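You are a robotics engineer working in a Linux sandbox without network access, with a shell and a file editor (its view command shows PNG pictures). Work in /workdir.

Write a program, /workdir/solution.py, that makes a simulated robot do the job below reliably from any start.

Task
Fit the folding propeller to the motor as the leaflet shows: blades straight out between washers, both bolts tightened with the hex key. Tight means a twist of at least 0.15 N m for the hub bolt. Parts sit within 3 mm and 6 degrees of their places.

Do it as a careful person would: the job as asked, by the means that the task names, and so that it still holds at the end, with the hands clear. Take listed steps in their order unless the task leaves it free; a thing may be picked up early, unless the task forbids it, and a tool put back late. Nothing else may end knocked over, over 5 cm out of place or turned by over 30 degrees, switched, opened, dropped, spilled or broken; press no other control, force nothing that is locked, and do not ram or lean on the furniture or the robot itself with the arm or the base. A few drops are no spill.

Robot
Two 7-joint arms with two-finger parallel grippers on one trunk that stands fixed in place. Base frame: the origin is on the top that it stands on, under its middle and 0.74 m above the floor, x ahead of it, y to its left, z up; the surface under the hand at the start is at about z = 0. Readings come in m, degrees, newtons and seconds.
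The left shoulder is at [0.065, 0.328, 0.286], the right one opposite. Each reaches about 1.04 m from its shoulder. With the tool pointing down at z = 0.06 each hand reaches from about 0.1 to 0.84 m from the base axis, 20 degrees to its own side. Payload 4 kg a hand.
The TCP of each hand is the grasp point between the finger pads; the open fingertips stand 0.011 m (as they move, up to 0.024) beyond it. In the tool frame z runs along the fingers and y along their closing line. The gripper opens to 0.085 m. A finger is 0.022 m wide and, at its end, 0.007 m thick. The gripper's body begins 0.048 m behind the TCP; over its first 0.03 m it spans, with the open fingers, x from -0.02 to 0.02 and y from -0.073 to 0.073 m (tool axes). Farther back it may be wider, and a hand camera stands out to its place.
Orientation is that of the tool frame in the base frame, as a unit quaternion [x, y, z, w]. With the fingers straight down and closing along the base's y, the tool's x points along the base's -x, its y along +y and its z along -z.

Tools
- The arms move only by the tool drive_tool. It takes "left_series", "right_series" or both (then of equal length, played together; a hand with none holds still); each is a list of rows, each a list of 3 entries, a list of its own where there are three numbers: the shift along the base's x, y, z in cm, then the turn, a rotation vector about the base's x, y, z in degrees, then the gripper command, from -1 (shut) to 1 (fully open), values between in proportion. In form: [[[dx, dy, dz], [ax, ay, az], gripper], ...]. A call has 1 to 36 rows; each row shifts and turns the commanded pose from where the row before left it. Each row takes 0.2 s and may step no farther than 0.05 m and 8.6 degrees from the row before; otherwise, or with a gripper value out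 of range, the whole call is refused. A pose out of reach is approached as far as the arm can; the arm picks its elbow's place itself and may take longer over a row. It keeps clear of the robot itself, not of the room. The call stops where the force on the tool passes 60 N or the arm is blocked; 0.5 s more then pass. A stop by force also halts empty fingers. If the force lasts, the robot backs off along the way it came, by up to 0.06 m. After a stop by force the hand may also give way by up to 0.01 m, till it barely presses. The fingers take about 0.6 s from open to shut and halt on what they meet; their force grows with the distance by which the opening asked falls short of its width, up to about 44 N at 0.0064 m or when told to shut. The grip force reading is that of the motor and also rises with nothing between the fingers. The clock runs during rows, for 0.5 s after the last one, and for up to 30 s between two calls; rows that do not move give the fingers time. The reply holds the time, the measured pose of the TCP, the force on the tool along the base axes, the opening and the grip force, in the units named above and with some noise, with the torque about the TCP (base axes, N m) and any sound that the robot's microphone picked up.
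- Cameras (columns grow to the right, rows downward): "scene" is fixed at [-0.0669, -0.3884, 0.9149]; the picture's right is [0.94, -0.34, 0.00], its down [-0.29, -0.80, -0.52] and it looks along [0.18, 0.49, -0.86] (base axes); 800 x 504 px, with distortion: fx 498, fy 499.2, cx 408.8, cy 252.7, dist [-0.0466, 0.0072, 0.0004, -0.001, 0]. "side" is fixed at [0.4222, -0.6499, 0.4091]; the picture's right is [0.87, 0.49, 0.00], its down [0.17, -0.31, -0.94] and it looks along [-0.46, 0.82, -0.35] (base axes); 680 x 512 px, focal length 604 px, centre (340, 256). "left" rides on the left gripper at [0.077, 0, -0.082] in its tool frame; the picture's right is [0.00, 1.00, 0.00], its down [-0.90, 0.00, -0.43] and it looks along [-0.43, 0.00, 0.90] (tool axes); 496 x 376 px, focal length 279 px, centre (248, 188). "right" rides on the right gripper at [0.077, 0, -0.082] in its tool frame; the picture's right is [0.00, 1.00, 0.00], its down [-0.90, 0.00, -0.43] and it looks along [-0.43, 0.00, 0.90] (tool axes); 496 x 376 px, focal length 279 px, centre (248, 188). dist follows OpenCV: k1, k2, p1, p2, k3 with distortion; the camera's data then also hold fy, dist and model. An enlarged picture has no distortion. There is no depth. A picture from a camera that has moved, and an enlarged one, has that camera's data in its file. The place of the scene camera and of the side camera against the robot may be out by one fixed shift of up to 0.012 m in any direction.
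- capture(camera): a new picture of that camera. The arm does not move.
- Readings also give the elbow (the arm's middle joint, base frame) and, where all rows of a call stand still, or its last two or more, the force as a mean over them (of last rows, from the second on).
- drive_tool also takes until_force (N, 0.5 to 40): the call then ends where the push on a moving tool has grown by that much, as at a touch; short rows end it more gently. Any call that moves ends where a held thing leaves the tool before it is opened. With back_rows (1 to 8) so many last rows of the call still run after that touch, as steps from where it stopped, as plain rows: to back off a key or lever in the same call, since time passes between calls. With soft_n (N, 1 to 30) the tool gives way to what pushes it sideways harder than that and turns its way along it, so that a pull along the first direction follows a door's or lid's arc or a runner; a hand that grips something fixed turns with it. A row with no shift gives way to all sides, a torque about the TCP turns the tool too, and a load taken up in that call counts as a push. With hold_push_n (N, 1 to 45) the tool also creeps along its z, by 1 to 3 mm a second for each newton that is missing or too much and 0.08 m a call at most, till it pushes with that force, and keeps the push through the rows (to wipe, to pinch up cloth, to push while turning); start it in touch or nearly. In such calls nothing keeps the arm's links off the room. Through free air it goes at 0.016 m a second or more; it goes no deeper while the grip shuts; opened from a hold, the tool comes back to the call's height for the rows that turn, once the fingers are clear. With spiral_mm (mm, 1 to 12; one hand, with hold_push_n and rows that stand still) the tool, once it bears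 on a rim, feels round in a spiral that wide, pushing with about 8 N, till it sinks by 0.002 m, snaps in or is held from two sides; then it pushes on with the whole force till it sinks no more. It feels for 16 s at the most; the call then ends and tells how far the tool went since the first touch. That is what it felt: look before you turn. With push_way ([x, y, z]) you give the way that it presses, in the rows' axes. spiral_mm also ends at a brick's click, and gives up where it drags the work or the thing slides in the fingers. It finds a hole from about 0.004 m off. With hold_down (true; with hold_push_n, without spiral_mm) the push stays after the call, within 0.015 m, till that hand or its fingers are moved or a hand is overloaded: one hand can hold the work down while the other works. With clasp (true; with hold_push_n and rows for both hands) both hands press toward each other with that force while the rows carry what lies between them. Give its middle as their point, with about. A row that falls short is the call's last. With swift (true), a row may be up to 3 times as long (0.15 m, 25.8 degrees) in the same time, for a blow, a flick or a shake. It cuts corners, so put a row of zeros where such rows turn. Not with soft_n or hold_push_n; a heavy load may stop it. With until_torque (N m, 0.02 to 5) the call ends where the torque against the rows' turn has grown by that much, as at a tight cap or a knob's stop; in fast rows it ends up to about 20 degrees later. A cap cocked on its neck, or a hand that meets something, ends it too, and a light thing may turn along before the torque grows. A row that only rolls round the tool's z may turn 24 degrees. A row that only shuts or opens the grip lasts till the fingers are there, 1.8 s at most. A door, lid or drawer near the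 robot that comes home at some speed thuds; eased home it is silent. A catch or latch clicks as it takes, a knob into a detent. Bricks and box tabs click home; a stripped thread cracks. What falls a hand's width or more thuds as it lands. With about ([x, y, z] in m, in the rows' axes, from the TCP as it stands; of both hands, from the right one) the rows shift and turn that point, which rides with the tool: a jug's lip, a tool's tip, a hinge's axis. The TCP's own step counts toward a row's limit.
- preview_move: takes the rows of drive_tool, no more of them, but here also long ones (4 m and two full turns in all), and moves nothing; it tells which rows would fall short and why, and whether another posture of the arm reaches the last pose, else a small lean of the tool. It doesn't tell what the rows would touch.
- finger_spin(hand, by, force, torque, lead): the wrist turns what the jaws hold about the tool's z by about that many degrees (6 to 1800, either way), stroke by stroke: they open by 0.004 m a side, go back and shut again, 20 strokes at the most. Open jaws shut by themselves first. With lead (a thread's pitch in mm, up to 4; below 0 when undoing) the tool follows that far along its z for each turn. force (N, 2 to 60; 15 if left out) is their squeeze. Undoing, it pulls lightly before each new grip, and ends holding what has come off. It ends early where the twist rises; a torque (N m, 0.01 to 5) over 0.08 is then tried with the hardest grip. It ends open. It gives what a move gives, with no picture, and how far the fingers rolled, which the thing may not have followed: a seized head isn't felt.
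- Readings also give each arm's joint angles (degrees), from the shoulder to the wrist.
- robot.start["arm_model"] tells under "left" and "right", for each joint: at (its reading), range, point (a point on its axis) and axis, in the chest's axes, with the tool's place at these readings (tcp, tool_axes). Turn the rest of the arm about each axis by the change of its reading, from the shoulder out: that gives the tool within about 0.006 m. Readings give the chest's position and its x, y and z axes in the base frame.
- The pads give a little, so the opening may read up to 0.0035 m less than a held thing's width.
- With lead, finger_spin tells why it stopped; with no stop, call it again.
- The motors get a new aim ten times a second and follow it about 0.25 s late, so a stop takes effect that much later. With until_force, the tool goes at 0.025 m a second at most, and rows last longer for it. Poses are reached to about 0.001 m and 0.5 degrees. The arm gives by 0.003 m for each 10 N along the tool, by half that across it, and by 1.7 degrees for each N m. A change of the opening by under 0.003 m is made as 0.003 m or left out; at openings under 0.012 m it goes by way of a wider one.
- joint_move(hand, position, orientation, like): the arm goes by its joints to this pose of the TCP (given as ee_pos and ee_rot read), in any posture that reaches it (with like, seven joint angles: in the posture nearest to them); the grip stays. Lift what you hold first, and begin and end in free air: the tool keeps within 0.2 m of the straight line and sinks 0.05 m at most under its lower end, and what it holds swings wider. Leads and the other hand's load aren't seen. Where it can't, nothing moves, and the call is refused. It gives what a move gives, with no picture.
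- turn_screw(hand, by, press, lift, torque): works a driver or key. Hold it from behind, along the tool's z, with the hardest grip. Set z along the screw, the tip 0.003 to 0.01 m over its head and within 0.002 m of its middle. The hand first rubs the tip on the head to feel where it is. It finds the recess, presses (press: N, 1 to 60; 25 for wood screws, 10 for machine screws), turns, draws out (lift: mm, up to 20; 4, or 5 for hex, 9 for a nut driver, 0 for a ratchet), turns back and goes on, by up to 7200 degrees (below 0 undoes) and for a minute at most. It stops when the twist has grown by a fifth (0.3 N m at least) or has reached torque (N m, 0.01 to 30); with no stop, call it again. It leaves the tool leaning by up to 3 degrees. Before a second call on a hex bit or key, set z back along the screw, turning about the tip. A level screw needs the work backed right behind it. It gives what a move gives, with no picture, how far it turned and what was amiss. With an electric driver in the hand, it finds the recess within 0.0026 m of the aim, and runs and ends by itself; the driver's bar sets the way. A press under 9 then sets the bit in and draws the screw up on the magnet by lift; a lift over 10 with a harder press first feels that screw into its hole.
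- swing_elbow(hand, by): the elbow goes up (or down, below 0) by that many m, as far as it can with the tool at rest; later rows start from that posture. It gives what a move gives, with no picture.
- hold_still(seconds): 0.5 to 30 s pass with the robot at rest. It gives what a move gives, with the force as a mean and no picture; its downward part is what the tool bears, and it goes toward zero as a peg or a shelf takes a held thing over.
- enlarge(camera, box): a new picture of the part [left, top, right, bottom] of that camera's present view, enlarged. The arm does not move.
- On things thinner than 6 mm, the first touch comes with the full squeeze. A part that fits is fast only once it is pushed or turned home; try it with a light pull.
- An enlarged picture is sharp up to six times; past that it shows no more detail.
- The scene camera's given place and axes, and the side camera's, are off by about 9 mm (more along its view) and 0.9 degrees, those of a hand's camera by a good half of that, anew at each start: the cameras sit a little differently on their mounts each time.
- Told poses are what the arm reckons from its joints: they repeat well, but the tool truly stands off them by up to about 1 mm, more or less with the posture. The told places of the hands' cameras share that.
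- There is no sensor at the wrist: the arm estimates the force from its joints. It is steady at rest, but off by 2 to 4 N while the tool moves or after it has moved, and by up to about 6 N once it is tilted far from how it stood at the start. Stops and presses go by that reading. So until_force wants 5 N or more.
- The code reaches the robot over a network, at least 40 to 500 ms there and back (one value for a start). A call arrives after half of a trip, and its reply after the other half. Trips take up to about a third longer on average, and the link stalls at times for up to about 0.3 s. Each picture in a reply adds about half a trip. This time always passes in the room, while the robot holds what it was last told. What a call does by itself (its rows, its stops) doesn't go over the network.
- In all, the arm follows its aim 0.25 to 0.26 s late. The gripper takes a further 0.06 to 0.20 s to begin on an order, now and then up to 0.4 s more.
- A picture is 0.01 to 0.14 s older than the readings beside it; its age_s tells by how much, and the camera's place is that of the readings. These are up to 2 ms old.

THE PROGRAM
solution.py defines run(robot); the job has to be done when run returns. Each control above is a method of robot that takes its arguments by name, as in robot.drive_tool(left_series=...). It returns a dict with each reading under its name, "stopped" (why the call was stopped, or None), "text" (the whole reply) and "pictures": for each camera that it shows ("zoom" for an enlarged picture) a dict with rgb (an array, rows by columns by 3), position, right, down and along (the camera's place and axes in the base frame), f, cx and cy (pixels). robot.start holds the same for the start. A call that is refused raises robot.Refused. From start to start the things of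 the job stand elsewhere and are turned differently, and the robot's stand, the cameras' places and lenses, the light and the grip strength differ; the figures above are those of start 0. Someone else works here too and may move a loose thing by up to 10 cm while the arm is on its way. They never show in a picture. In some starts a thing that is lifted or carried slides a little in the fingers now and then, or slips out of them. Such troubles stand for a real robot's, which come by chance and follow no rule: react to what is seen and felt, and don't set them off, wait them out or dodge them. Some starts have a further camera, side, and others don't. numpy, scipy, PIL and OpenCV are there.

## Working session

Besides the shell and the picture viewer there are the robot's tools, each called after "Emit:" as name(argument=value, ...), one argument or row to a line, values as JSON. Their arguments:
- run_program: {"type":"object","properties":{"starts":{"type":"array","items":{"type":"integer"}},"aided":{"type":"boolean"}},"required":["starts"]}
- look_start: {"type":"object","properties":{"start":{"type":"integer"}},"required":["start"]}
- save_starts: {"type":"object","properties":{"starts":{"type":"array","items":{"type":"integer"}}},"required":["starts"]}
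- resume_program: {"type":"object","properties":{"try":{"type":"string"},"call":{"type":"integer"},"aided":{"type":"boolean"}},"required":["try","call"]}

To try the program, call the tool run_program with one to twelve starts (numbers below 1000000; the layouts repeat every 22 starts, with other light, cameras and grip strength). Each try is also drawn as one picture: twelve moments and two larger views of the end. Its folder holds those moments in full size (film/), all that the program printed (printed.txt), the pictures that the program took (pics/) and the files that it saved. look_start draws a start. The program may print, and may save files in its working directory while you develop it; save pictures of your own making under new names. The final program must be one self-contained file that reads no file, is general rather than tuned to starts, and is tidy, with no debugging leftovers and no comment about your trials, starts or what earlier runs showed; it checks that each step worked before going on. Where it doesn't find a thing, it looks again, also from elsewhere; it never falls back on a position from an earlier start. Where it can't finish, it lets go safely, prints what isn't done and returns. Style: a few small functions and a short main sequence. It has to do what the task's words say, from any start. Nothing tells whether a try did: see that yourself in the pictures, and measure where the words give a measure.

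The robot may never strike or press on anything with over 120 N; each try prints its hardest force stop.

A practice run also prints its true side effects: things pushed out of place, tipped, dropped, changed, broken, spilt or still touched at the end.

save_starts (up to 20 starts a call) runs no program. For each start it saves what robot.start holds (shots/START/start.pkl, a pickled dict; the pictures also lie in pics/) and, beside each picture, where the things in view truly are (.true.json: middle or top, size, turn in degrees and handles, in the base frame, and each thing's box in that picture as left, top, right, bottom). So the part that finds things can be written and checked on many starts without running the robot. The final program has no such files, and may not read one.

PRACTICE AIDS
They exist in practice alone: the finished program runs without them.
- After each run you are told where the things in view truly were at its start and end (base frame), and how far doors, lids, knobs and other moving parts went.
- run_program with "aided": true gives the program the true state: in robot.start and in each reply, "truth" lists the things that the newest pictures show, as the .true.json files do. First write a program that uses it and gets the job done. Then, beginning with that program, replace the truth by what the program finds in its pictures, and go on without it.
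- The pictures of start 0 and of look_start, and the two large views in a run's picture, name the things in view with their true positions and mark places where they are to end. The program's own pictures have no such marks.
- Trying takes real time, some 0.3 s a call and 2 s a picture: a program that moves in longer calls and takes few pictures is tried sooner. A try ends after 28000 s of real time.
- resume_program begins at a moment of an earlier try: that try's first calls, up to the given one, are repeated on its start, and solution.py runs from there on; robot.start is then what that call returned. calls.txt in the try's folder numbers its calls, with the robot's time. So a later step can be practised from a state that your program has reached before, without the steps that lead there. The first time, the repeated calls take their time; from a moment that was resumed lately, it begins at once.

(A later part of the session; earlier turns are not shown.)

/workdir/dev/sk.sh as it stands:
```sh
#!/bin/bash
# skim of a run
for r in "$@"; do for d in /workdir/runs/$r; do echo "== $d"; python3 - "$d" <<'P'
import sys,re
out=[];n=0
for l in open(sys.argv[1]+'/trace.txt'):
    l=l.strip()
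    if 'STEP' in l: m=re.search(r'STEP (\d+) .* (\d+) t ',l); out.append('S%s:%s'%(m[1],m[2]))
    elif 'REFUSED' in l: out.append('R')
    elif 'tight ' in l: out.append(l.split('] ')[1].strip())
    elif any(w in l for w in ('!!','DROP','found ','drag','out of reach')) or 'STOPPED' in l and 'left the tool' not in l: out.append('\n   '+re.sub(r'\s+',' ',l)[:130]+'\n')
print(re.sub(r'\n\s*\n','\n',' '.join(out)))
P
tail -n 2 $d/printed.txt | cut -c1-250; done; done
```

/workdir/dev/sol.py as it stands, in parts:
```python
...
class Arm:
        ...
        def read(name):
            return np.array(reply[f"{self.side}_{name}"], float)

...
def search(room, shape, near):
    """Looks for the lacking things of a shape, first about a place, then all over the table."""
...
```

```bash
cd /workdir; dev/sk.sh '059_*' | cut -c1-220
```

```text
== /workdir/runs/059_start1
S0:1 S1:2 S2:3 
   [100] !! in travel : a blade is lost
   [117] found [205. 38. 9.] slant 17 TRUE-seen [-0.8 -1. 0.6] yaw -0.2 tilt 17.0
 S3:3 
   [130] !! in set_down : a blade is lost
   [147] found [214. -10. 6.] slant 0 TRUE-seen [-0.5 -0.6 0.7] yaw 0.0 tilt 0.0
 S4:3 S5:4 S6:5 S7:6 S8:7 S9:8 
   [279] !! in pick : a bolt is lost
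   [284] found [133. 565. 11.] slant 90 TRUE-seen [ 0.2 -0.1 -0.5] yaw 86.5 tilt 89.0
 S10:8 S11:8 
   [312] !! in pick : a bolt is lost
   [318] found [152. 607. 11.] slant 90 TRUE-seen [ 0.5 1. -0.5] yaw 78.7 tilt 89.0
 S12:8 S13:8 
   [355] !! in travel : a bolt is lost
   [361] found [178. 645. 11.] slant 75 TRUE-seen [0.6 0.3 0.3] yaw -85.6 tilt 75.0
 S14:8 S15:8 S16:8 S17:9 S18:9 S19:10 tight False tight True tight False tight True
calls 761 time 1607.0 cpu 141
== /workdir/runs/059_start10
S0:1 S1:2 
   [74] !! in travel : a washer is lost
   [79] found [231. -70. 7.] slant 1 TRUE-seen [-0.6 0.4 -0.9] yaw -64.9 tilt 180.0
 S2:2 
   [89] !! in pick : a washer is lost
   [94] found [231. -69. 6.] slant 0 TRUE-seen [-1.1 -0.1 -0.2] yaw 70.0 tilt 180.0
 S3:2 
   [97] !! in pick : a washer is lost
   [102] found [231. -69. 6.] slant 0 TRUE-seen [-0.8 0.1 -0.1] yaw 70.0 tilt 180.0
 S4:2 
   [105] !! in pick : a washer is lost
   [110] found [231. -69. 6.] slant 0 TRUE-seen [-1.2 -0.2 -0.1] yaw 70.0 tilt 180.0
 S5:2 
   [114] !! in pick : a washer is lost
   [119] found [231. -69. 6.] slant 0 TRUE-seen [-0.9 -0.3 -0.1] yaw 70.0 tilt 180.0
 S6:2 
   [123] !! in pick : a washer is lost
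   [128] found [231. -69. 6.] slant 0 TRUE-seen [-1.2 -0.3 -0.1] yaw 70.0 tilt 180.0
 S7:2 
   [132] !! in pick : a washer is lost
   [137] found [231. -69. 6.] slant 0 TRUE-seen [-0.9 -0.3 -0.1] yaw 70.0 tilt 180.0
 S8:2 
   [146] !! in pick : a washer is lost
   [151] found [230. -68. 6.] slant 0 TRUE-seen [-0.3 -0.8 -0.1] yaw 70.0 tilt 180.0
 S9:2 S10:3 S11:4 S12:5 S13:6 S14:7 S15:8 S16:9 S17:10 tight False tight True tight False tight False tight False tight False S18:10 tight False tight True
calls 854 time 1851.2 cpu 93
== /workdir/runs/059_start11

   [46] found [ 169. -568. 11.] slant 90 TRUE-seen [-1.7 0.8 0.6] yaw -0.2 tilt 90.0
 S0:1 S1:2 S2:3 S3:4 S4:5 S5:6 S6:7 S7:8 S8:9 S9:9 S10:10 tight True tight True
calls 507 time 1080.2 cpu 65
== /workdir/runs/059_start12
S0:1 
   [56] !! in travel : a washer is lost
   [182] found [171. 76. 12.] slant 19 TRUE-seen [5.1 0.2 6.8] yaw -37.7 tilt 69.0
 S1:1 S2:2 R R S3:3 S4:4 S5:5 
   [300] !! in travel : a washer is lost
   [305] found [209. -61. 8.] slant 18 TRUE-seen [ 0.9 -0.1 -3. ] yaw 38.9 tilt 16.0
 S6:5 
   [315] !! in pick : a washer is lost
   [321] found [211. -52. 1.] slant 0 TRUE-seen [ 0.8 -0. -0.3] yaw 33.0 tilt 0.0
 S7:5 S8:6 
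   [344] !! in pick : a washer is lost
   [473] found [171. 75. 12.] slant 19 TRUE-seen [4.6 1.1 6.8] yaw -37.7 tilt 69.0
 S9:6 
   [479] !! in pick : a washer is lost
   [602] found [172. 74. 12.] slant 16 TRUE-seen [3.6 2.1 7.1] yaw -85.0 tilt 69.0
 S10:6 
   [608] !! in pick : a washer is lost
   [732] found [173. 76. 15.] slant 25 TRUE-seen [3.5 0.1 4.2] yaw 12.5 tilt 69.0
 S11:6 
   [740] !! in pick : a washer is lost
   [871] found [171. 75. 12.] slant 19 TRUE-seen [4.7 1.5 6.8] yaw -37.7 tilt 69.0
 S12:6 
   [877] !! in pick : a washer is lost
   [1002] found [172. 75. 12.] slant 19 TRUE-seen [4.2 1.3 7.1] yaw -37.7 tilt 69.0
 S13:6 
   [1006] !! in pick : a washer is lost
   [1133] found [173. 76. 21.] slant 16 TRUE-seen [ 2.9 0.3 -1.6] yaw -83.7 tilt 69.0
 S14:6 
   [1142] !! in pick : a washer is lost
   [1268] found [175. 78. 21.] slant 16 TRUE-seen [ 1.6 -1.6 -1.6] yaw -83.8 tilt 69.0
 S15:6 
   [1274] !! in pick : a washer is lost
   [1399] found [172. 76. 12.] slant 19 TRUE-seen [4.2 0.6 7. ] yaw -37.7 tilt 69.0
 S16:6 
   [1405] !! in pick : a washer is lost
   [1433] found [174. 74. 13.] slant 21 TRUE-seen [2. 2.3 6.5] yaw 55.4 tilt 69.0
 S17:6 
   [1433] drag washer right [174. 74. 13.] [ 23. -10. 0.] tilt 45
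   [1449] !! in fit_part : a washer is lost
   [1454] found [175. 82. 6.] slant 0 TRUE-seen [-0.5 -2.2 -0.1] yaw 88.0 tilt 0.0
 S18:6 S19:7 S20:8 R S21:9 S22:9 R S23:9 S24:10 tight False tight False tight True tight False tight False tight False tight False 
   [1890] !! in travel : a hex key is lost
   [1910] found [ 64. -176. 8.] slant 87
 S25:10 
   [1921] !! in pick : the hand met something above the hex key
 S26:10 
   [1921] drag hex key left [ 65. -176. 8.] [-25. 0. 0.] tilt 20
   [1930] !! in fit_part : a hex key is lost
   [1951] found [ 35. -172. 8.] slant 87
 S27:10 S28:10 S29:10 tight False tight False tight True
Trying again: the hand met something above the hex key.
calls 2265 time 4087.8 cpu 734
== /workdir/runs/059_start7
S0:1 S1:2 S2:3 
   [103] !! in pick : a blade is lost
   [118] found [ 249. -524. 6.] slant 0 TRUE-seen [-1.1 -0.3 0.7] yaw 0.5 tilt 0.0
 S3:3 
   [126] !! in pick : a blade is lost
   [141] found [ 254. -522. 6.] slant 0 TRUE-seen [-0.8 -0.5 0.7] yaw 0.4 tilt 0.0
 S4:3 S5:4 S6:5 S7:6 
   [218] !! in travel : a washer is lost
   [226] found [233. -17. 1.] slant 0 TRUE-seen [-0.9 -0.3 -0.3] yaw -48.0 tilt 180.0
 S8:6 S9:7 S10:8 S11:9 
   [302] !! in pick : a bolt is lost
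   [307] found [139. 121. 11.] slant 90 TRUE-seen [-0.1 0. -0.4] yaw -89.5 tilt 89.0
 S12:9 S13:9 S14:9 S15:10 tight False tight True tight False tight False tight True
calls 773 time 1591.4 cpu 95
== /workdir/runs/059_start8

   [1] TEXT left hand out of reach, approached as far as the arm can: row 7 (row 7: joint 6 at its end (1 is at the shoulder); short 
 S0:1 
   [89] !! in travel : a washer is lost
   [95] found [ 239. -141. 9.] slant 0 TRUE-seen [-0.5 0.1 -0.1] yaw 10.0 tilt 0.0
 S1:1 S2:2 S3:3 
   [151] !! in pick : a blade is lost
   [168] found [ 196. -572. 6.] slant 0 TRUE-seen [ 0. -0.1 0.7] yaw -0.2 tilt 0.0
 S4:3 S5:4 S6:5 S7:6 S8:7 
   [400] !! in set_down : the clamp plate does not go onto its seat
 S9:7 
   [414] !! in travel : a clamp plate is lost
   [435] found [ 278. -272. 7.] slant 7 TRUE-seen [0.6 0.1 2.3] yaw 0.1 tilt 173.0
 S10:7 
   [452] !! in set_down : a clamp plate is lost
   [472] found [ 292. -333. -0.] slant 11 TRUE-seen [1.3 0.6 4.2] yaw -0.3 tilt 180.0
 S11:7 
   [472] drag clamp plate left [ 292. -333. -0.] [25. 0. 0.] tilt 45
   [487] !! in fit_part : a clamp plate is lost
   [514] found [ 318. -332. 4.] slant 0 TRUE-seen [0.4 0.6 0.1] yaw 0.3 tilt 180.0
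 S12:7 
   [538] !! in set_down : a clamp plate is lost
   [554] found [ 124. -650. 4.] slant 0 TRUE-seen [1.3 0.2 0.1] yaw 0.3 tilt 0.0
 S13:7 
   [574] !! in set_down : a clamp plate is lost
   [596] found [ 102. -227. 4.] slant 0 TRUE-seen [-0.6 0.7 0. ] yaw -0.1 tilt 0.0
 S14:7 S15:8 S16:9 
   [647] !! in pick : the bolt has moved
 S17:9 
   [662] !! in pick : a bolt is lost
   [667] found [182. 110. 11.] slant 90 TRUE-seen [-0.7 0.3 -0.5] yaw 88.9 tilt 89.0
 S18:9 S19:9 S20:9 S21:10 tight False tight False tight True tight False tight False 
   [1043] !! in key_round : a hex key is lost
   [1061] found [ 374. -341. 8.] slant 90 TRUE-seen [-0.3 0.7 1.1] yaw -0.0 tilt 90.0
 S22:10 S23:10 tight True
Trying again: the bolt has moved.
calls 1157 time 2651.2 cpu 130
```

```bash
cd /workdir; awk '/STEP 2 /,/STEP 10 /' runs/059_start10/trace.txt | grep -v "search\|found\|stray" | cut -c1-160 | head -52
```

```text
[79] STEP 2 fit a washer 2 t 183 cpu 20
[79]  pick washer r m-5.4 t24 yaw30 at [231. -69.   6.] w 30 37
[89] !! in pick : a washer is lost
[94] STEP 3 fit a washer 2 t 218 cpu 22
[94]  pick washer r m-5.5 t25 yaw15 at [231. -69.   5.] w 30 37
[97] !! in pick : a washer is lost
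[102] STEP 4 fit a washer 2 t 229 cpu 25
[102]  pick washer r m-6.1 t25 yaw30 at [231. -69.   5.] w 30 37
[105] !! in pick : a washer is lost
[110] STEP 5 fit a washer 2 t 241 cpu 28
[110]  pick washer r m-6.6 t25 yaw30 at [231. -69.   5.] w 30 37
[114] !! in pick : a washer is lost
[119] STEP 6 fit a washer 2 t 257 cpu 31
[119]  pick washer r m-7.3 t25 yaw30 at [231. -69.   5.] w 30 37
[123] !! in pick : a washer is lost
[128] STEP 7 fit a washer 2 t 272 cpu 34
[128]  pick washer r m-6.1 t25 yaw30 at [231. -69.   5.] w 30 37
[132] !! in pick : a washer is lost
[137] STEP 8 fit a washer 2 t 287 cpu 38
[137]  pick washer r m-5.8 t25 yaw-0 at [231. -69.   5.] w 30 37
[140]    #33 look_again washer q0.84 n49 [-0.4 -0.3  0.  -0.  -0.  -0. ] TRUE-seen [-0.6 -0.1 -0.2] yaw 70.0 tilt 180.0
[143]    feel True short 5.0 F [ 0. -2.  2.] 
[145] STOPPED drive_tool stopped in row 2 (right hand): the held thing left the tool; the commanded pose is now the measured one
[146] !! in pick : a washer is lost
[150]    #34 small_things washer q1.00 n74 [ 0.   0.3  0.  -0.   0.   0.3] TRUE-seen [-0.5 -0.4 -0.2] yaw 89.6 tilt 0.0
[150]    #35 small_things washer q0.21 n73 [ 0.2  0.1  0.  -0.   0.   0.1] TRUE-seen [ -0.6 -50.2  -0.2] yaw 89.8 tilt 0.0
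[151] STEP 9 fit a washer 2 t 312 cpu 41
[151]  pick washer r m-9.0 t25 yaw-0 at [230. -68.   5.] w 30 37
[154]    #38 look_again washer q0.98 n43 [-0.  -0.2  0.  -0.  -0.   0. ] TRUE-seen [-0.3 -0.6 -0.1] yaw 70.0 tilt 180.0
[157]    feel True short 5.0 F [-1. -2.  2.] 
[160]    gap 27.5
[160]  set r m-5.1 t25 yaw-30 at [155. 223.  55.]
[163]    #39 line_up posts q0.88 n56 [ 0.3 -0.2  0.   0.  -0.   0. ] 
[164]    #40 check_hold washer q0.71 n152 [ 1.1  1.8  0.  -1.7  0.1 -0. ] TRUE-seen [-0.3  0.1  0.4] yaw 69.8 tilt 180.0
[166]    feel False short -0.8 F [ 0. -2.  1.] z 53.2
[170]    #41 look_again washer q0.66 n128 [ 0.6 -0.5  0.1 -0.  -0.  -0. ] TRUE-seen [-1.   0.8 -0.3] yaw 69.9 tilt 180.0
[170] STEP 10 fit a blade 3 t 351 cpu 43
```

```bash
cd /workdir; awk '/STEP 17 /,0' runs/059_start10/trace.txt | grep -v "      off" | cut -c1-150 | head -120
```

```text
[352] STEP 17 tighten a bolt 10 t 759 cpu 69
[352]  pick hex key r m-9.8 t-8 yaw-90 at [ 205. -100.    5.] w 18 30.0
[354]    #70 look_again hex key q0.82 n137 [-0.4 -0.7 -0.  -0.  -0.  -0.4] TRUE-seen [0.1 1.1 0.1] yaw 0.2 tilt 0.0
[357]    feel False short 0.1 F [ 1. -1.  1.] 
[359]    gap 18.1
[363]    #71 line_up clamp plate q0.87 n124 [-0.   1.  -0.  -0.  -0.  -0.7] TRUE-seen [ 0.4 -0.2  0. ] yaw -0.4 tilt 0.0
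[365]    #72 check_key_hold held key q0.97 n146 [-0.   0.2 -0.3 -0.1  0.2  0.1] TRUE-seen [ 1.5 -0.1 -0.7] yaw -0.3 tilt 0.0
[367]    feel True short 7.8 F [-0. -1.  2.] z 74.7
[370]    feel True short 8.9 F [-0. -1.  1.] z 88.9
[373]    #73 find_head bolt head q1.00 n53 [-0.3 -0.   0.   0.   0.   0. ] 
[373]  tighten 60 [154.6 277.2] floor 75.0 top 88.9
[375]    feel True short 6.4 F [-1. -1.  1.] z 87.5
[376]    turn False yaw -68 z 85.8 M 0.04 F [-0.  2. -0.] gap 18.1
[377]    feel False short 2.5 F [-0.  1.  4.] z 83.8
[380]    feel False short 3.1 F [ 1. -1.  6.] z 83.7
[381]    turn False yaw -68 z 83.8 M 0.11 F [ 0.  0. -2.] gap 18.1
[384]    feel False short 3.2 F [-0. -1.  4.] z 83.7
[385]    turn False yaw -68 z 83.3 M 0.05 F [ 1.  1. -3.] gap 18.1
[388]    feel False short 2.9 F [-1. -2.  3.] z 83.4
[389]    turn False yaw -68 z 83.7 M 0.15 F [ 2. -1. -4.] gap 18.1
[392]    feel False short 3.0 F [ 1. -3.  4.] z 83.2
[393]    turn False yaw -68 z 83.6 M 0.06 F [ 2. -0. -4.] gap 18.1
[396]    feel False short 3.0 F [-0. -2.  3.] z 83.0
[397]    turn False yaw -68 z 84.1 M -0.01 F [ 1.  0. -3.] gap 18.1
[400]    feel False short 3.0 F [-0. -1.  2.] z 82.8
[401]    turn False yaw -68 z 85.5 M -0.05 F [ 0. -0. -4.] gap 18.1
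[404]    feel False short 3.1 F [ 1. -1.  1.] z 82.7
[405]    turn False yaw -68 z 86.0 M 0.04 F [ 2. -1.  2.] gap 18.1
[408]    feel False short 2.9 F [-1. -3.  2.] z 82.4
[409]    turn False yaw -69 z 85.2 M -0.13 F [-0.  1. -3.] gap 18.1
[412]    feel False short 2.9 F [-0. -1.  1.] z 82.1
[413]    turn False yaw -69 z 84.3 M -0.09 F [-0. -0. -3.] gap 18.1
[416]    feel False short 3.4 F [ 0. -2.  2.] z 82.3
[417]    turn False yaw -68 z 84.6 M 0.04 F [ 2. -0. -5.] gap 18.1
[420]    feel False short 2.9 F [ 1. -2.  4.] z 82.0
[421]    turn False yaw -68 z 81.6 M -0.02 F [ 0.  0. -2.] gap 18.1
[424]    feel False short 2.8 F [-0. -1.  6.] z 81.6
[425]    turn False yaw -68 z 81.4 M 0.04 F [2. 0. 0.] gap 18.1
[428]    feel False short 3.0 F [ 0. -2.  5.] z 81.4
[429]    turn False yaw -68 z 81.2 M -0.08 F [ 2. -0.  1.] gap 18.1
[432]    feel False short 2.8 F [ 1. -2.  6.] z 81.0
[433]    turn False yaw -68 z 81.0 M -0.01 F [ 2. -0.  1.] gap 18.1
[436]    feel False short 3.2 F [ 0. -3.  6.] z 81.0
[437]    turn False yaw -68 z 80.8 M 0.05 F [ 1. -0.  1.] gap 18.1
[440]    feel False short 2.7 F [ 0. -3.  6.] z 80.5
[441]    turn False yaw -68 z 80.5 M 0.03 F [ 1. -1.  4.] gap 18.1
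[444]    feel True short 3.4 F [-1. -0.  1.] z 80.7
[445]    turn False yaw -68 z 80.3 M 0.09 F [ 2. -1.  0.] gap 18.1
[448]    feel False short 3.1 F [-0. -2.  6.] z 80.6
[449]    turn False yaw -68 z 80.2 M -0.03 F [ 2. -0. -1.] gap 18.1
[452]    feel False short 2.9 F [ 0. -2.  5.] z 80.3
[453]    turn False yaw -68 z 80.2 M 0.02 F [ 1. -1. -2.] gap 18.1
[456]    feel False short 3.1 F [-0. -1.  5.] z 80.2
[457]    turn False yaw -69 z 80.0 M 0.09 F [ 1. -1. -1.] gap 18.1
[460]    feel False short 2.9 F [ 0. -2.  3.] z 79.9
[461]    turn False yaw -69 z 79.8 M 0.07 F [ 2. -1. -3.] gap 18.1
[464]    feel False short 3.0 F [ 1. -1.  4.] z 79.7
[465]    turn False yaw -69 z 79.6 M -0.03 F [ 2. -1. -4.] gap 18.1
[468]    feel False short 2.9 F [ 2. -3.  4.] z 79.4
[469]    turn False yaw -69 z 79.7 M -0.04 F [ 1. -2. -4.] gap 18.1
[472]    feel False short 3.1 F [ 2. -2.  3.] z 79.3
[473]    turn False yaw -69 z 80.4 M 0.09 F [ 0. -4. -4.] gap 18.1
[476]    feel False short 2.9 F [ 1. -3.  4.] z 79.0
[477]    turn False yaw -69 z 83.0 M -0.05 F [ 2. -2.  0.] gap 18.1
[480]    feel True short 3.0 F [ 1. -1.  2.] z 78.8
[481]    turn False yaw -68 z 78.8 M 0.00 F [0. 0. 1.] gap 18.1
[484]    feel False short 3.2 F [ 1. -2.  5.] z 78.8
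[485]    turn False yaw -68 z 78.4 M 0.05 F [ 1.  0. -1.] gap 18.1
[488]    feel False short 2.8 F [ 1. -2.  5.] z 78.4
[489]    turn False yaw -68 z 78.3 M -0.04 F [ 1.  0. -0.] gap 18.1
[492]    feel True short 6.0 F [-1. -1.  2.] z 81.2
[493]    turn False yaw -68 z 81.0 M 0.09 F [-1. -0.  3.] gap 18.1
[494]    feel False short 6.0 F [-2. -2.  9.] z 81.0
[497]    feel True short 6.0 F [-1. -1.  2.] z 81.2
[498]    turn False yaw -68 z 80.9 M 0.05 F [-2. -0.  2.] gap 18.1
[499]    feel False short 5.9 F [-3. -2.  7.] z 80.9
[502]    feel True short 6.4 F [-0. -2. -1.] z 81.6
[503]    turn False yaw -68 z 80.9 M 0.07 F [-1.  0.  3.] gap 18.1
[504]    feel False short 5.6 F [-1. -0.  8.] z 80.9
[507]    feel True short 6.0 F [ 1. -2.  0.] z 81.2
[508]    turn False yaw -68 z 81.0 M 0.03 F [ 1. -2.  3.] gap 18.1
[509]    feel False short 6.0 F [ 1. -4.  9.] z 81.0
[512]    feel True short 6.1 F [ 2. -3.  1.] z 81.3
[513]    turn False yaw -68 z 81.1 M -0.11 F [ 0. -3.  2.] gap 18.1
[514]    feel False short 6.0 F [-0. -4.  8.] z 81.1
[517]    feel True short 6.1 F [ 2. -3.  1.] z 81.3
[518]    turn False yaw -68 z 81.1 M 0.09 F [ 3. -2.  2.] gap 18.1
[519]    feel False short 6.0 F [ 2. -4.  7.] z 81.1
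[522]    feel True short 6.1 F [ 3.  0. -0.] z 81.3
[523]    turn False yaw -68 z 81.0 M 0.04 F [ 4. -2.  3.] gap 18.1
[524]    feel False short 5.8 F [ 3. -3.  8.] z 80.9
[527]    feel True short 6.0 F [ 1. -3.  1.] z 81.2
[528]    turn False yaw -68 z 81.3 M 0.11 F [ 2. -1.  4.] gap 18.1
[529]    feel False short 6.1 F [ 2. -2. 10.] z 81.2
[532]    feel True short 6.3 F [-2. -2. -1.] z 81.5
[533]    turn False yaw -68 z 81.2 M -0.05 F [-1.  3.  1.] gap 18.1
[534]    feel False short 5.8 F [-1.  1.  7.] z 81.2
[537]    feel True short 9.8 F [-3. -1.  1.] z 81.2
[538]    turn False yaw -68 z 81.1 M 0.11 F [-3. -2.  1.] gap 18.1
[539]    feel False short 6.1 F [-3. -3.  6.] z 81.0
[542]    feel True short 6.0 F [-0. -1.  0.] z 81.2
[543]    turn False yaw -68 z 80.9 M 0.29 F [-1. -3.  3.] gap 18.1
[544]    feel False short 6.0 F [-1. -4.  9.] z 80.9
[547]    feel True short 6.3 F [ 2. -3.  1.] z 81.5
[548]    turn False yaw -68 z 81.1 M 0.09 F [ 2. -4.  5.] gap 18.1
[549]    feel False short 5.9 F [ 2. -6. 10.] z 81.0
[552]    feel True short 10.1 F [ 2. -2.  1.] z 81.5
[553]    turn False yaw -68 z 81.0 M 0.14 F [ 4. -4.  2.] gap 18.1
[554]    feel False short 5.7 F [ 3. -4.  7.] z 81.0
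[557]    feel True short 6.1 F [ 2. -4. -0.] z 81.3
[558]    turn False yaw -68 z 81.2 M 0.10 F [ 3. -3.  2.] gap 18.1
[559]    feel False short 6.1 F [ 3. -4.  7.] z 81.2
[562]    feel True short 6.1 F [ 0. -1.  2.] z 81.3
[563]    turn False yaw -68 z 81.1 M 0.12 F [ 2. -2.  2.] gap 18.1
[564]    feel False short 6.0 F [ 2. -4.  8.] z 81.1
[567]    feel True short 6.1 F [ 0. -2.  2.] z 81.3
[568]    turn False yaw -68 z 81.2 M 0.04 F [ 2. -1.  3.] gap 18.1
[569]    feel False short 6.1 F [ 2. -2.  8.] z 81.2
[572]    feel True short 6.1 F [1. 0. 2.] z 81.3
[573]    turn False yaw -68 z 81.4 M 0.23 F [2. 2. 2.] gap 18.1
```

```bash
cd /workdir; cat dev/ks.sh; cat > dev/kk.sh <<'EOF'
#!/bin/bash
# very compact key stage
python3 - /workdir/runs/$1/trace.txt <<'P'
import sys,re
on=0;o=''
for l in open(sys.argv[1]):
    if 'tighten a bolt' in l: on=1
    if not on: continue
    n=l.split(']')[0]+']'
    if 'check_key' in l: o+='\n'+n+' '+re.sub(r'\s+',' ',l.split('held key')[1])[:110]
    elif ' tighten ' in l or 'find_head' in l or ' pick' in l or '!!' in l or 'STOPPED' in l: o+='\n'+re.sub(r'\s+',' ',l)[:120]
    elif ' tight ' in l: o+=' => '+l.split()[-1]
    elif '   feel' in l and ' z ' in l: last=l.split()[-1]
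    elif '      off' in l: o+=' '+last
    elif 'turn True' in l: o+=' T(%s)'%re.search(r'M (\S+)',l)[1]
    elif 'bears' in l: o+=' bears:'+' '.join(l.split()[2:])
print(o)
P
EOF
chmod +x dev/kk.sh; dev/kk.sh 059_start10
```

```text
#!/bin/bash
# compact key stage: touches as heights, turns as T
python3 - "$1" <<'P'
import sys,re
out=[]
for l in open('/workdir/runs/%s/trace.txt'%sys.argv[1]):
    if ' off ' in l: continue
    m=re.search(r'feel \w+ .* z ([\d.]+)',l)
    if m: out.append(m[1]); continue
    m=re.search(r'turn (\w)\w+ .* M (\S+)',l)
    if m: out.append('T' if m[1]=='F' and abs(float(m[2]))<.3 else m[1]+m[2]); continue
    if any(w in l for w in (' key','tight','!!','STOP','head','TEXT')): out.append('\n'+l.strip()[:140]+'\n')
s=' '.join(out); s=s[max(0,s.find('tighten a bolt')-20):]
print(re.sub(r'\n\s*\n','\n',s))
P

[352] STEP 17 tighten a bolt 10 t 759 cpu 69 
[352] pick hex key r m-9.8 t-8 yaw-90 at [ 205. -100. 5.] w 18 30.0 
[365]  q0.97 n146 [-0. 0.2 -0.3 -0.1 0.2 0.1] TRUE-seen [ 1.5 -0.1 -0.7] yaw -0.3 tilt 0.0  74.7 88.9
[373] #73 find_head bolt head q1.00 n53 [-0.3 -0. 0. 0. 0. 0. ] 
[373] tighten 60 [154.6 277.2] floor 75.0 top 88.9  87.5 83.7 83.7 83.4 83.2 83.0 82.8 82.7 82.4 82.1 82.3 82.0 81.6 81.4 81.0 81.0 80.5 80.7 80.6 80.3 80.2 79.9 79.7 79.4 79.3 79.0 78.8 78.8 78.4 81.2 81.2 81.6 81.2 81.3 81.3 81.3 81.2 81.5 81.2 81.2 81.5 81.5 81.3 81.3 81.3 81.3 81.2 86.0 => False
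[588]  q0.93 n146 [ 1.5 0.2 -3.7 1. -0.6 -0.1] TRUE-seen [1.2 0.3 1.3] yaw 0.2 tilt 1.0  74.6 82.5
[596] #76 find_head bolt head q1.00 n60 [0.5 0.2 0. 0. 0. 0. ] 
[596] tighten 60 [155.3 277.2] floor 75.0 top 82.5  82.6 82.7 82.7 82.6 77.8 77.7 T(0.04) bears:True M -0.08 => True
[624]  q0.90 n144 [ 0.2 -1.2 0. -0.1 -0.6 0. ] TRUE-seen [ 0.6 1.3 -0.3] yaw 0.2 tilt 1.0  77.2 89.0
[632] #79 find_head bolt head q0.85 n60 [ 0.6 1.1 0. -0. 0. 0. ] 
[632] tighten 180 [155. 223.1] floor 74.9 top 89.0  89.1 89.0 89.2 89.2 89.0 88.9 89.0 89.2 89.2 89.2 89.1 89.2 89.1 89.0 89.0 89.0 89.1 89.1 89.2 88.9 89.2 => False
[700]  q0.94 n151 [ 0.4 5.1 -1. 0.8 -0.3 -0.3] TRUE-seen [0.3 1.6 0.1] yaw 0.2 tilt 1.0  74.0 89.1
[708] #82 find_head bolt head q1.00 n57 [ 0.8 -0.2 0. -0. 0. 0. ] 
[708] tighten 180 [155.7 222.5] floor 74.9 top 89.1  87.8 92.1 => False
[721]  q0.88 n146 [ 0. 1.3 -3.8 1. -0.2 0.3] TRUE-seen [-0. 0.7 0.1] yaw -0.2 tilt 1.0  74.3 88.7
[729] #85 find_head bolt head q1.00 n57 [ 0.2 0.2 0. -0. 0. 0. ] 
[729] tighten 180 [155. 222.8] floor 74.9 top 88.7  83.9 83.3 90.4 => False
[745]  q0.94 n154 [-0.3 2.1 -2.6 0.9 0.2 -0.1] TRUE-seen [ 0.2 0.4 -0.1] yaw 0.2 tilt 1.0  75.3 87.5
[753] #88 find_head bolt head q1.00 n60 [ 0.1 1. 0. -0. 0. 0. ] 
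[753] tighten 180 [154.7 223.3] floor 74.9 top 87.5  82.8 82.2 81.6 89.6 => False
[774]  q0.95 n155 [-0.1 1.3 -4. 0.9 0.1 0.4] TRUE-seen [-0.8 1. -0.7] yaw -0.3 tilt 1.0 
[780] STEP 18 tighten a bolt 10 t 1671 cpu 85 
[780] pick hex key r m-9.8 t-8 yaw-90 at [ 206. -103. 5.] w 18 30.0 
[793]  q0.88 n146 [-1.1 -4.1 -1.8 -1. 0.4 0.1] TRUE-seen [0.2 4.9 2.4] yaw 0.2 tilt 2.0  72.1 79.5
[801] #95 find_head bolt head q0.62 n60 [ 0.5 -1.6 0. 0. -0. -0. ] 
[801] tighten 180 [154.9 220.9] floor 74.9 top 79.5  => False
[807]  q0.90 n145 [ 0.5 5.7 -0. 2.4 -0.1 -0.4] TRUE-seen [ 0.3 0.4 -0.2] yaw 0.2 tilt 3.0  75.1 85.4
[815] #98 find_head bolt head q1.00 n60 [ 0.5 0.4 0. -0. 0. 0. ] 
[815] tighten 180 [154.8 222.7] floor 74.9 top 85.4  80.6 79.8 79.4 78.8 78.1 T(0.07) bears:True M 0.19 => True
[844]  q0.97 n147 [-0.1 -1.1 -0.6 -0.4 0. 0.4] TRUE-seen [-0.1 1.5 -0.2] yaw 0.0 tilt 0.0 
```

```bash
cd /workdir; dev/kk.sh 059_start12 | cut -c1-200; dev/kk.sh 059_start8 | cut -c1-250
```

```text
[1594] STEP 24 tighten a bolt 10 t 2747 cpu 640 
[1594] pick hex key l m-10.3 t-25 yaw90 at [ 94. 103. 5.] w 18 30.0 
[1610]  q0.97 n167 [ 0.4 -0.2 -0.4 0.3 -0.1 -0.1] TRUE-seen [-0.4 0.4 1.2] yaw -0.0 tilt 0.0  74.3 88.8
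[1618] #1195 find_head bolt head q1.00 n63 [ 0.6 -1.3 0. -0. 0. -0. ] 
[1618] tighten 120 [ 145.2 -222.2] floor 75.0 top 88.8  87.4 83.8 83.5 83.0 82.8 82.4 82.1 81.7 88.3 => False
[1659]  q0.95 n155 [-0.9 -7.9 -7. -4.1 0.1 -0.1] TRUE-seen [ 0.1 0.4 -0.3] yaw 0.1 tilt 4.0  74.7 85.4
[1667] #1198 find_head bolt head q1.00 n61 [-0.1 -1.4 0. -0. 0. -0. ] 
[1667] tighten 120 [ 144.9 -222. ] floor 75.0 top 85.4  80.5 80.1 79.7 84.1 79.2 85.6 => False
[1694]  q0.93 n162 [ 0.2 -3.7 -1.9 -1.5 -0.2 -0. ] TRUE-seen [-0.1 -0. -0.1] yaw 0.1 tilt 2.0  74.9 83.9
[1702] #1201 find_head bolt head q0.98 n63 [ 0.2 0.6 0. -0. -0. -0. ] 
[1702] tighten 120 [ 145.2 -222.2] floor 75.0 top 83.9  79.0 83.4 78.9 78.2 77.9 T(0.20) bears:True M 0.28 => True
[1730]  q0.96 n160 [-1.4 -3.3 -3.1 -1.2 0. 0.8] TRUE-seen [0.6 0.9 1.1] yaw -0.7 tilt 2.0  72.9 89.3
[1738] #1204 find_head bolt head q1.00 n59 [ 0.1 1. 0. -0. 0. -0. ] 
[1738] tighten 60 [ 145.3 -275.2] floor 75.0 top 89.3  89.1 89.1 89.4 89.2 89.0 87.9 85.9 85.8 90.6 90.6 90.5 85.6 85.7 90.2 90.1 85.5 93.3 => False
[1801]  q0.96 n162 [-2.7 -2.8 -7.1 -0.7 1. -0.1] TRUE-seen [-0.1 0.7 1.5] yaw -0.8 tilt 1.0  72.9 88.3
[1809] #1207 find_head bolt head q0.98 n61 [ 0.4 0.4 0. -0. 0. -0. ] 
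[1809] tighten 60 [ 145.5 -275.7] floor 75.0 top 88.3  88.3 88.0 88.2 88.1 88.0 87.9 87.5 78.8 => False
[1840]  q0.95 n176 [ 0.1 7.7 -1.3 4.5 0. -0.2] TRUE-seen [0.7 0.1 2.1] yaw -0.9 tilt 4.0  72.9 88.4
[1848] #1210 find_head bolt head q0.90 n63 [ 0.2 0.4 0. -0. 0. 0. ] 
[1848] tighten 60 [ 145.6 -275.5] floor 75.0 top 88.4  88.4 88.2 88.1 88.2 88.0 88.1 80.8 => False
[1874]  q0.94 n179 [ 1.9 6.9 -1.4 4.1 -0.7 0.1] TRUE-seen [0.9 0.7 0.5] yaw -0.2 tilt 4.0  73.1 88.4
[1882] #1213 find_head bolt head q1.00 n66 [-0.3 0.3 0. -0. 0. 0. ] 
[1882] tighten 60 [ 145.1 -275.7] floor 75.0 top 88.4  83.5 92.5 => False
[1890] STOPPED joint_move stopped (left hand): the held thing left the tool; the commanded pose is now the measured one 
[1890] !! in travel : a hex key is lost 
[1910] pick hex key l m-5.5 t-0 yaw-125 at [118. -98. 3.] w 6.5 18.5 
[1921] !! in pick : the hand met something above the hex key 
[1930] !! in fit_part : a hex key is lost 
[1951] pick hex key r m-3.9 t35 yaw56 at [ 89. -93. 3.] w 6.5 18.5 
[1974] pick hex key r m-5.9 t-37 yaw25 at [ 154. -580. 3.] w 6.5 16.5 
[1999]  q0.83 n211 [ 1.6 0.7 -0.2 0.6 -0.8 -0.2] TRUE-seen [ 1.2 -1.1 0.8] yaw 0.5 tilt 3.0 
[2001]  q0.81 n214 [ 1.1 5.6 -0.2 3.5 -0.4 -1. ] TRUE-seen [ 0.3 -3.4 0.2] yaw 1.2 tilt 3.0 
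[2003]  q0.90 n217 [ 4.7 -0. -0.2 0.2 -2.3 -0. ] TRUE-seen [-0.8 -0.4 -0.2] yaw 0.1 tilt 3.0 
[2011] STEP 29 tighten a bolt 10 t 3616 cpu 719 
[2011] pick hex key l m-9.5 t-15 yaw89 at [ 95. 104. 5.] w 18 30.0 
[2033]  q0.97 n161 [ 0.1 3. -1.1 1.9 -0.5 0.5] TRUE-seen [0.3 1. 1.5] yaw -0.6 tilt 2.0  73.2 88.1
[2041] #1232 find_head bolt head q1.00 n59 [-0.2 0.6 0. -0. 0. 0. ] 
[2041] tighten 60 [ 145.5 -276. ] floor 75.0 top 88.1  83.2 83.0 83.0 87.6 87.6 82.8 82.6 82.3 81.9 82.0 81.7 81.7 81.4 81.5 81.0 90.1 => False
[2107]  q0.97 n143 [-2.4 -4.5 -5.2 -2.7 0.7 0.2] TRUE-seen [-0.2 0.5 0.2] yaw -1.2 tilt 3.0  74.2 85.4
[2115] #1235 find_head bolt head q1.00 n61 [ 0.4 -0.1 0. -0. 0. -0. ] 
[2115] tighten 60 [ 145.6 -275.9] floor 74.9 top 85.4  80.4 80.3 87.6 => False
[2131]  q0.97 n150 [-2. -5. -4.7 -2. 0.6 -0.2] TRUE-seen [-0.2 0.9 1.5] yaw -0.8 tilt 2.0  72.7 85.1
[2139] #1238 find_head bolt head q1.00 n60 [ 0.4 0.7 0. -0. 0. -0. ] 
[2139] tighten 60 [ 145.7 -275.4] floor 74.9 top 85.1  80.4 84.9 85.0 80.2 80.0 84.2 79.6 79.4 84.3 84.4 79.2 84.2 84.0 79.2 83.1 84.1 84.1 83.8 79.2 83.7 83.7 78.9 78.6 78.4 78.4 T(0.35) bears:True M
[2238]  q0.75 n134 [ 1. 13.4 -5.5 5.8 0.9 0.4] TRUE-seen [-0.6 -7.7 4.6] yaw -0.0 tilt 2.0 
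[2240]  q0.78 n138 [ 0.9 10.2 -4.6 4.6 0.8 0.4] TRUE-seen [-0.1 -5.2 3.9] yaw -0.1 tilt 2.0 
[2242]  q0.77 n142 [ 1. 11.3 -4.9 5.1 0.8 0.2] TRUE-seen [-0.5 -6.3 3.5] yaw -1.0 tilt 2.0 
[2244]  q0.76 n139 [ 1. 12.2 -4.8 5.5 0.9 -0.3] TRUE-seen [-0.2 -6.8 3.9] yaw -0.5 tilt 2.0 
[2246]  q0.76 n141 [ 1. 10.9 -4.6 4.9 0.9 -0.4] TRUE-seen [-0.5 -6.2 3.7] yaw -0.3 tilt 2.0 
[2253]  q0.88 n162 [-0.5 -7.2 0.5 -3.3 0.3 -0.5] TRUE-seen [ 0.4 -1.4 3.5] yaw -0.3 tilt 3.0 
[2255]  q0.98 n160 [-0.5 -8.2 3.5 -3.2 0.2 -0.2] TRUE-seen [-0.4 -0.3 0.9] yaw -0.7 tilt 3.0 

[737] STEP 21 tighten a bolt 10 t 1546 cpu 96 
[737] pick hex key l m-9.0 t-15 yaw90 at [145. 101. 5.] w 18 30.0 
[752]  q0.92 n155 [ 0.3 -0.9 0.1 -0.2 -0. -0.2] TRUE-seen [-0.8 0. -0.5] yaw 0.1 tilt 0.0  74.5 88.7
[760] #102 find_head bolt head q1.00 n60 [ 0. 0.4 0. -0. -0. 0. ] 
[760] tighten 180 [ 194.9 -222.2] floor 74.9 top 88.7  87.4 83.6 90.9 => False
[777]  q0.96 n145 [ 0.1 -3.3 -3.8 -1.3 0.1 -0.1] TRUE-seen [-0.7 0.6 0.5] yaw 0.1 tilt 1.0  74.5 87.8
[785] #105 find_head bolt head q1.00 n61 [-0.1 0.4 0. -0. -0. 0. ] 
[785] tighten 180 [ 194.7 -222.4] floor 74.9 top 87.8  83.2 82.5 81.9 86.1 86.1 86.1 81.1 80.7 80.0 82.6 82.7 82.4 82.5 82.5 82.8 82.7 82.7 82.7 83.0 83.0 83.0 83.3 83.0 83.0 83.1 83.0 83.0 83.2 83.3 83.3 => False
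[926]  q0.92 n146 [ 0.4 0.3 -4.5 -2.2 -0. -0. ] TRUE-seen [0.1 0.3 1. ] yaw -0.0 tilt 2.0  74.4 83.9
[934] #108 find_head bolt head q1.00 n61 [ 0.3 -0.7 0. -0. -0. -0. ] 
[934] tighten 180 [ 195.4 -222.9] floor 74.9 top 83.9  79.1 78.5 78.0 T(0.19) bears:True M 0.24 => True
[955]  q0.94 n150 [ 0.2 -0.2 -0.5 0.1 -0.1 0.2] TRUE-seen [-0.9 0.4 -0.1] yaw -0.1 tilt 0.0  74.1 89.1
[963] #111 find_head bolt head q1.00 n60 [ 0.2 0.2 0. -0. -0. 0. ] 
[963] tighten 120 [ 194.8 -276.7] floor 74.9 top 89.1  84.1 83.7 83.5 83.0 82.5 82.2 81.6 81.3 89.7 => False
[1003]  q0.95 n130 [-0.1 -8.3 -4.7 -4. 0.2 -0. ] TRUE-seen [-0.7 -0. 0.8] yaw -0.1 tilt 4.0  74.3 85.6
[1011] #114 find_head bolt head q1.00 n60 [ 0. 0.8 0. -0. -0. 0. ] 
[1011] tighten 120 [ 195.1 -276.2] floor 74.9 top 85.6  80.7 80.0 79.9 79.3 86.8 => False
[1035]  q0.80 n113 [-0.2 -4.9 -7.6 -1.4 0.1 0.4] TRUE-seen [-0.9 -1. 4.8] yaw -0.4 tilt 4.0 
[1037]  q0.84 n113 [ 0.1 -5.2 -7.6 -1.6 0. 0.4] TRUE-seen [-0.4 -0.4 4.4] yaw -0.5 tilt 4.0 
[1039]  q0.79 n112 [-0.3 -5.7 -7.9 -1.7 0.2 0.4] TRUE-seen [-1.2 -0.3 4.2] yaw -0.5 tilt 4.0 
[1041]  q0.78 n110 [-0.6 -3.7 -2.5 -1.7 0.3 -0.1] TRUE-seen [ 0.2 -1.9 -0.5] yaw 0.2 tilt 3.0 
[1042] STOPPED drive_tool stopped in row 3 (left hand): the held thing left the tool; the commanded pose is now the meas
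[1043] !! in key_round : a hex key is lost 
[1061] pick hex key r m-6.9 t-30 yaw-149 at [ 292. -390. 8.] w 6.5 16.5 
[1086]  q0.94 n225 [ 0.3 0.2 -0.1 -0.2 0.2 -0.1] TRUE-seen [-0.3 0.2 0.8] yaw -0.5 tilt 0.0 
[1094] STEP 23 tighten a bolt 10 t 2497 cpu 122 
[1094] pick hex key l m-10.7 t-8 yaw89 at [146. 100. 5.] w 18 30.0 
[1117]  q0.99 n140 [ 0.1 -0.3 0.2 -0.1 0. -0.3] TRUE-seen [-0.1 -0.2 -0.2] yaw 0.5 tilt 0.0  74.1 84.1
[1125] #130 find_head bolt head q1.00 n60 [ 0.3 0.6 0. -0. -0. 0. ] 
[1125] tighten 180 [ 195.2 -276.3] floor 74.9 top 84.1  79.2 78.8 78.0 T(0.24) bears:True M 0.20 => True
[1147]  q0.98 n144 [-0.1 1.2 -1.7 -0. 0.1 0.4] TRUE-seen [ 0.1 -1.4 1.4] yaw -0.3 tilt 0.0 
```

```bash
cd /workdir; python3 - <<'EOF'
import glob,re,collections
import numpy as np
d=collections.defaultdict(list); drops=collections.Counter(); picks=collections.Counter()
for f in sorted(glob.glob('runs/05[69]_*/trace.txt')):
    L=open(f).read().split('\n'); cur=None
    for i,l in enumerate(L):
        m=re.search(r'\[(\d+)\]  pick (\w+)',l)
        if m: cur=m[2]; 
        if re.search(r'\]    gap',l): picks[cur]+=1; n0=int(l[1:l.index(']')])
        if 'left the tool' in l:
            n=int(l[1:l.index(']')]); drops[cur]+=1; print(f[5:16],cur,l[l.index('STOPPED')+8:][:34],'|',L[i+1].split('!! ')[-1][:40],'|',re.sub(r'\s+',' ',L[i-1])[:60])
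        m=re.search(r'check_hold (\w+).*TRUE-seen \[(.*?)\].*tilt (\S+)',l)
        if m: d[m[1]].append((float(m[2].split()[2]),float(m[3])))
print(picks,drops)
for k,v in d.items(): print(k,len(v),[x for x in v if abs(x[0])>1.2 or 3<x[1]<177])
EOF
```

```text
056_start1/ blade joint_move stopped (right hand): t | [100] TEXT heard: thud | [99] set r m-1.8 t35 yaw-90 at [145. 277. 55.]
056_start1/ hex drive_tool stopped in row 5 (left  | in pick : a hex key is lost | [449] feel False short 0.2 F [-2. 0. -1.] 
056_start3/ washer joint_move stopped (right hand): t | in travel : a washer is lost | [149] set r m-6.1 t35 yaw-15 at [ 155. -277. 67.]
056_start3/ washer joint_move stopped (right hand): t | in travel : a washer is lost | [171] set r m-9.9 t35 yaw15 at [ 155. -277. 67.]
056_start3/ washer drive_tool stopped in row 3 (right | in pick : a washer is lost | [209] feel True short 4.4 F [-0. 0. 1.] 
056_start3/ bolt joint_move stopped (right hand): t | in travel : a bolt is lost | [324] set r m-3.5 t-5 yaw-95 at [ 296. -719. 6.]
056_start3/ bolt joint_move stopped (right hand): t | in travel : a bolt is lost | [341] set r m-6.1 t55 yaw-135 at [ 145. -625. 6.]
056_start3/ bolt drive_tool stopped in row 1 (right | [482]    #97 look_again bolt q0.97 n121  | [477] feel True short 5.7 F [-0. 1. -1.] z 72.6
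056_start3/ hex drive_tool stopped in row 4 (right | in pick : a hex key is lost | [488] feel False short -0.1 F [1. 0. 0.] 
056_start7/ washer drive_tool stopped in row 5 (left  | in pick : a washer is lost | [52] feel False short 0.3 F [0. 1. 3.] 
056_start7/ washer drive_tool stopped in row 3 (left  | [174]    #38 look_again washer q0.31 n15 | [167] set l m-2.1 t25 yaw-15 at [ 145. -277. 67.]
056_start7/ bolt joint_move stopped (right hand): t | in travel : a bolt is lost | [276] set r m-1.2 t25 yaw106 at [270. 14. 6.]
056_start9/ washer drive_tool stopped in row 9 (left  | in feel_down : a washer is lost | [66] #13 check_hold washer q0.73 n164 [-0.4 0.2 0. 0.9 0.5 -
059_start1/ blade joint_move stopped (right hand): t | in travel : a blade is lost | [99] set r m-2.0 t35 yaw-91 at [145. 277. 54.]
059_start1/ bolt drive_tool stopped in row 3 (left  | in pick : a bolt is lost | [277] feel False short -0.2 F [-3. 2. -2.] 
059_start1/ bolt drive_tool stopped in row 3 (left  | in pick : a bolt is lost | [310] feel False short -0.0 F [ 0. 1. -0.] 
059_start1/ bolt joint_move stopped (left hand): th | [355] TEXT heard: thud | [351] set l m-3.8 t25 yaw-46 at [145. 223. 68.]
059_start10 washer joint_move stopped (left hand): th | in travel : a washer is lost | [73] set l m-3.9 t25 yaw-60 at [155. 223. 55.]
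059_start10 washer drive_tool stopped in row 2 (right | in pick : a washer is lost | [143] feel True short 5.0 F [ 0. -2. 2.] 
059_start12 washer joint_move stopped (left hand): th | in travel : a washer is lost | [55] set l m-1.7 t25 yaw-15 at [ 144. -275. 55.]
059_start12 washer joint_move stopped (left hand): th | [300] TEXT heard: thud | [299] set l m-2.0 t25 yaw-15 at [ 145. -277. 67.]
059_start12 washer drive_tool stopped in row 5 (left  | in pick : a washer is lost | [312] feel False short 0.1 F [-0. -0. 1.] 
059_start12 hex joint_move stopped (left hand): th | in travel : a hex key is lost | [1889] set l m-10.3 t-25 yaw90 at [ 95. 100. 5.]
059_start7/ blade drive_tool stopped in row 5 (right | in pick : a blade is lost | [124] feel False short 0.0 F [-1. 0. 0.] 
059_start7/ washer joint_move stopped (left hand): th | in travel : a washer is lost | [217] set l m-0.6 t25 yaw105 at [ 146. -223. 67.]
059_start7/ bolt drive_tool stopped in row 3 (right | in pick : a bolt is lost | [300] feel False short 0.1 F [-2. 0. 1.] 
059_start8/ washer joint_move stopped (left hand): th | in travel : a washer is lost | [87] set l m-0.9 t25 yaw105 at [ 194. -276. 55.]
059_start8/ blade drive_tool stopped in row 6 (right | in pick : a blade is lost | [149] feel False short -0.3 F [-4. -1. -1.] 
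059_start8/ clamp joint_move stopped (right hand): t | in travel : a clamp plate is lost | [413] set r m-5.3 t25 yaw90 at [ 195. -250. 67.]
059_start8/ clamp drive_tool stopped in row 4 (right | [574]    #70 look_again clamp plate q0.5 | [570] #69 check_hold clamp plate q0.56 n194 [-0.8 -0.5 -0. -
059_start8/ bolt drive_tool stopped in row 3 (right | in pick : a bolt is lost | [660] feel False short -0.4 F [-2. -1. -0.] 
059_start8/ hex drive_tool stopped in row 3 (left  | in key_round : a hex key is lost | [1041] #119 check_key_hold held key q0.78 n110 [-0.6 -3.7 -2
Counter({'washer': 52, 'bolt': 44, 'blade': 25, 'hex': 21, 'clamp': 16}) Counter({'washer': 13, 'bolt': 9, 'blade': 4, 'hex': 4, 'clamp': 2})
washer 44 [(-1.4, 2.0), (0.4, 5.0), (-0.7, 6.0), (-2.8, 1.0), (-1.3, 0.0)]
blade 23 [(-6.8, 168.0), (-7.1, 173.0), (-1.5, 1.0), (1.3, 1.0), (6.7, 0.0), (2.0, 0.0), (1.9, 4.0), (-2.4, 0.0), (5.8, 1.0), (3.1, 0.0), (2.3, 4.0), (4.4, 0.0), (2.9, 1.0), (-12.6, 9.0), (-9.4, 4.0), (1.0, 6.0), (4.9, 0.0)]
clamp 16 [(-2.2, 4.0), (-1.9, 4.0), (-2.2, 8.0), (-1.9, 9.0), (-2.7, 4.0)]
bolt 34 [(-2.5, 5.0), (-2.9, 5.0), (-2.0, 1.0), (-3.8, 3.0), (-1.4, 5.0), (1.3, 1.0), (0.2, 5.0), (1.6, 1.0), (-0.1, 5.0), (0.5, 6.0), (0.0, 6.0)]
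```

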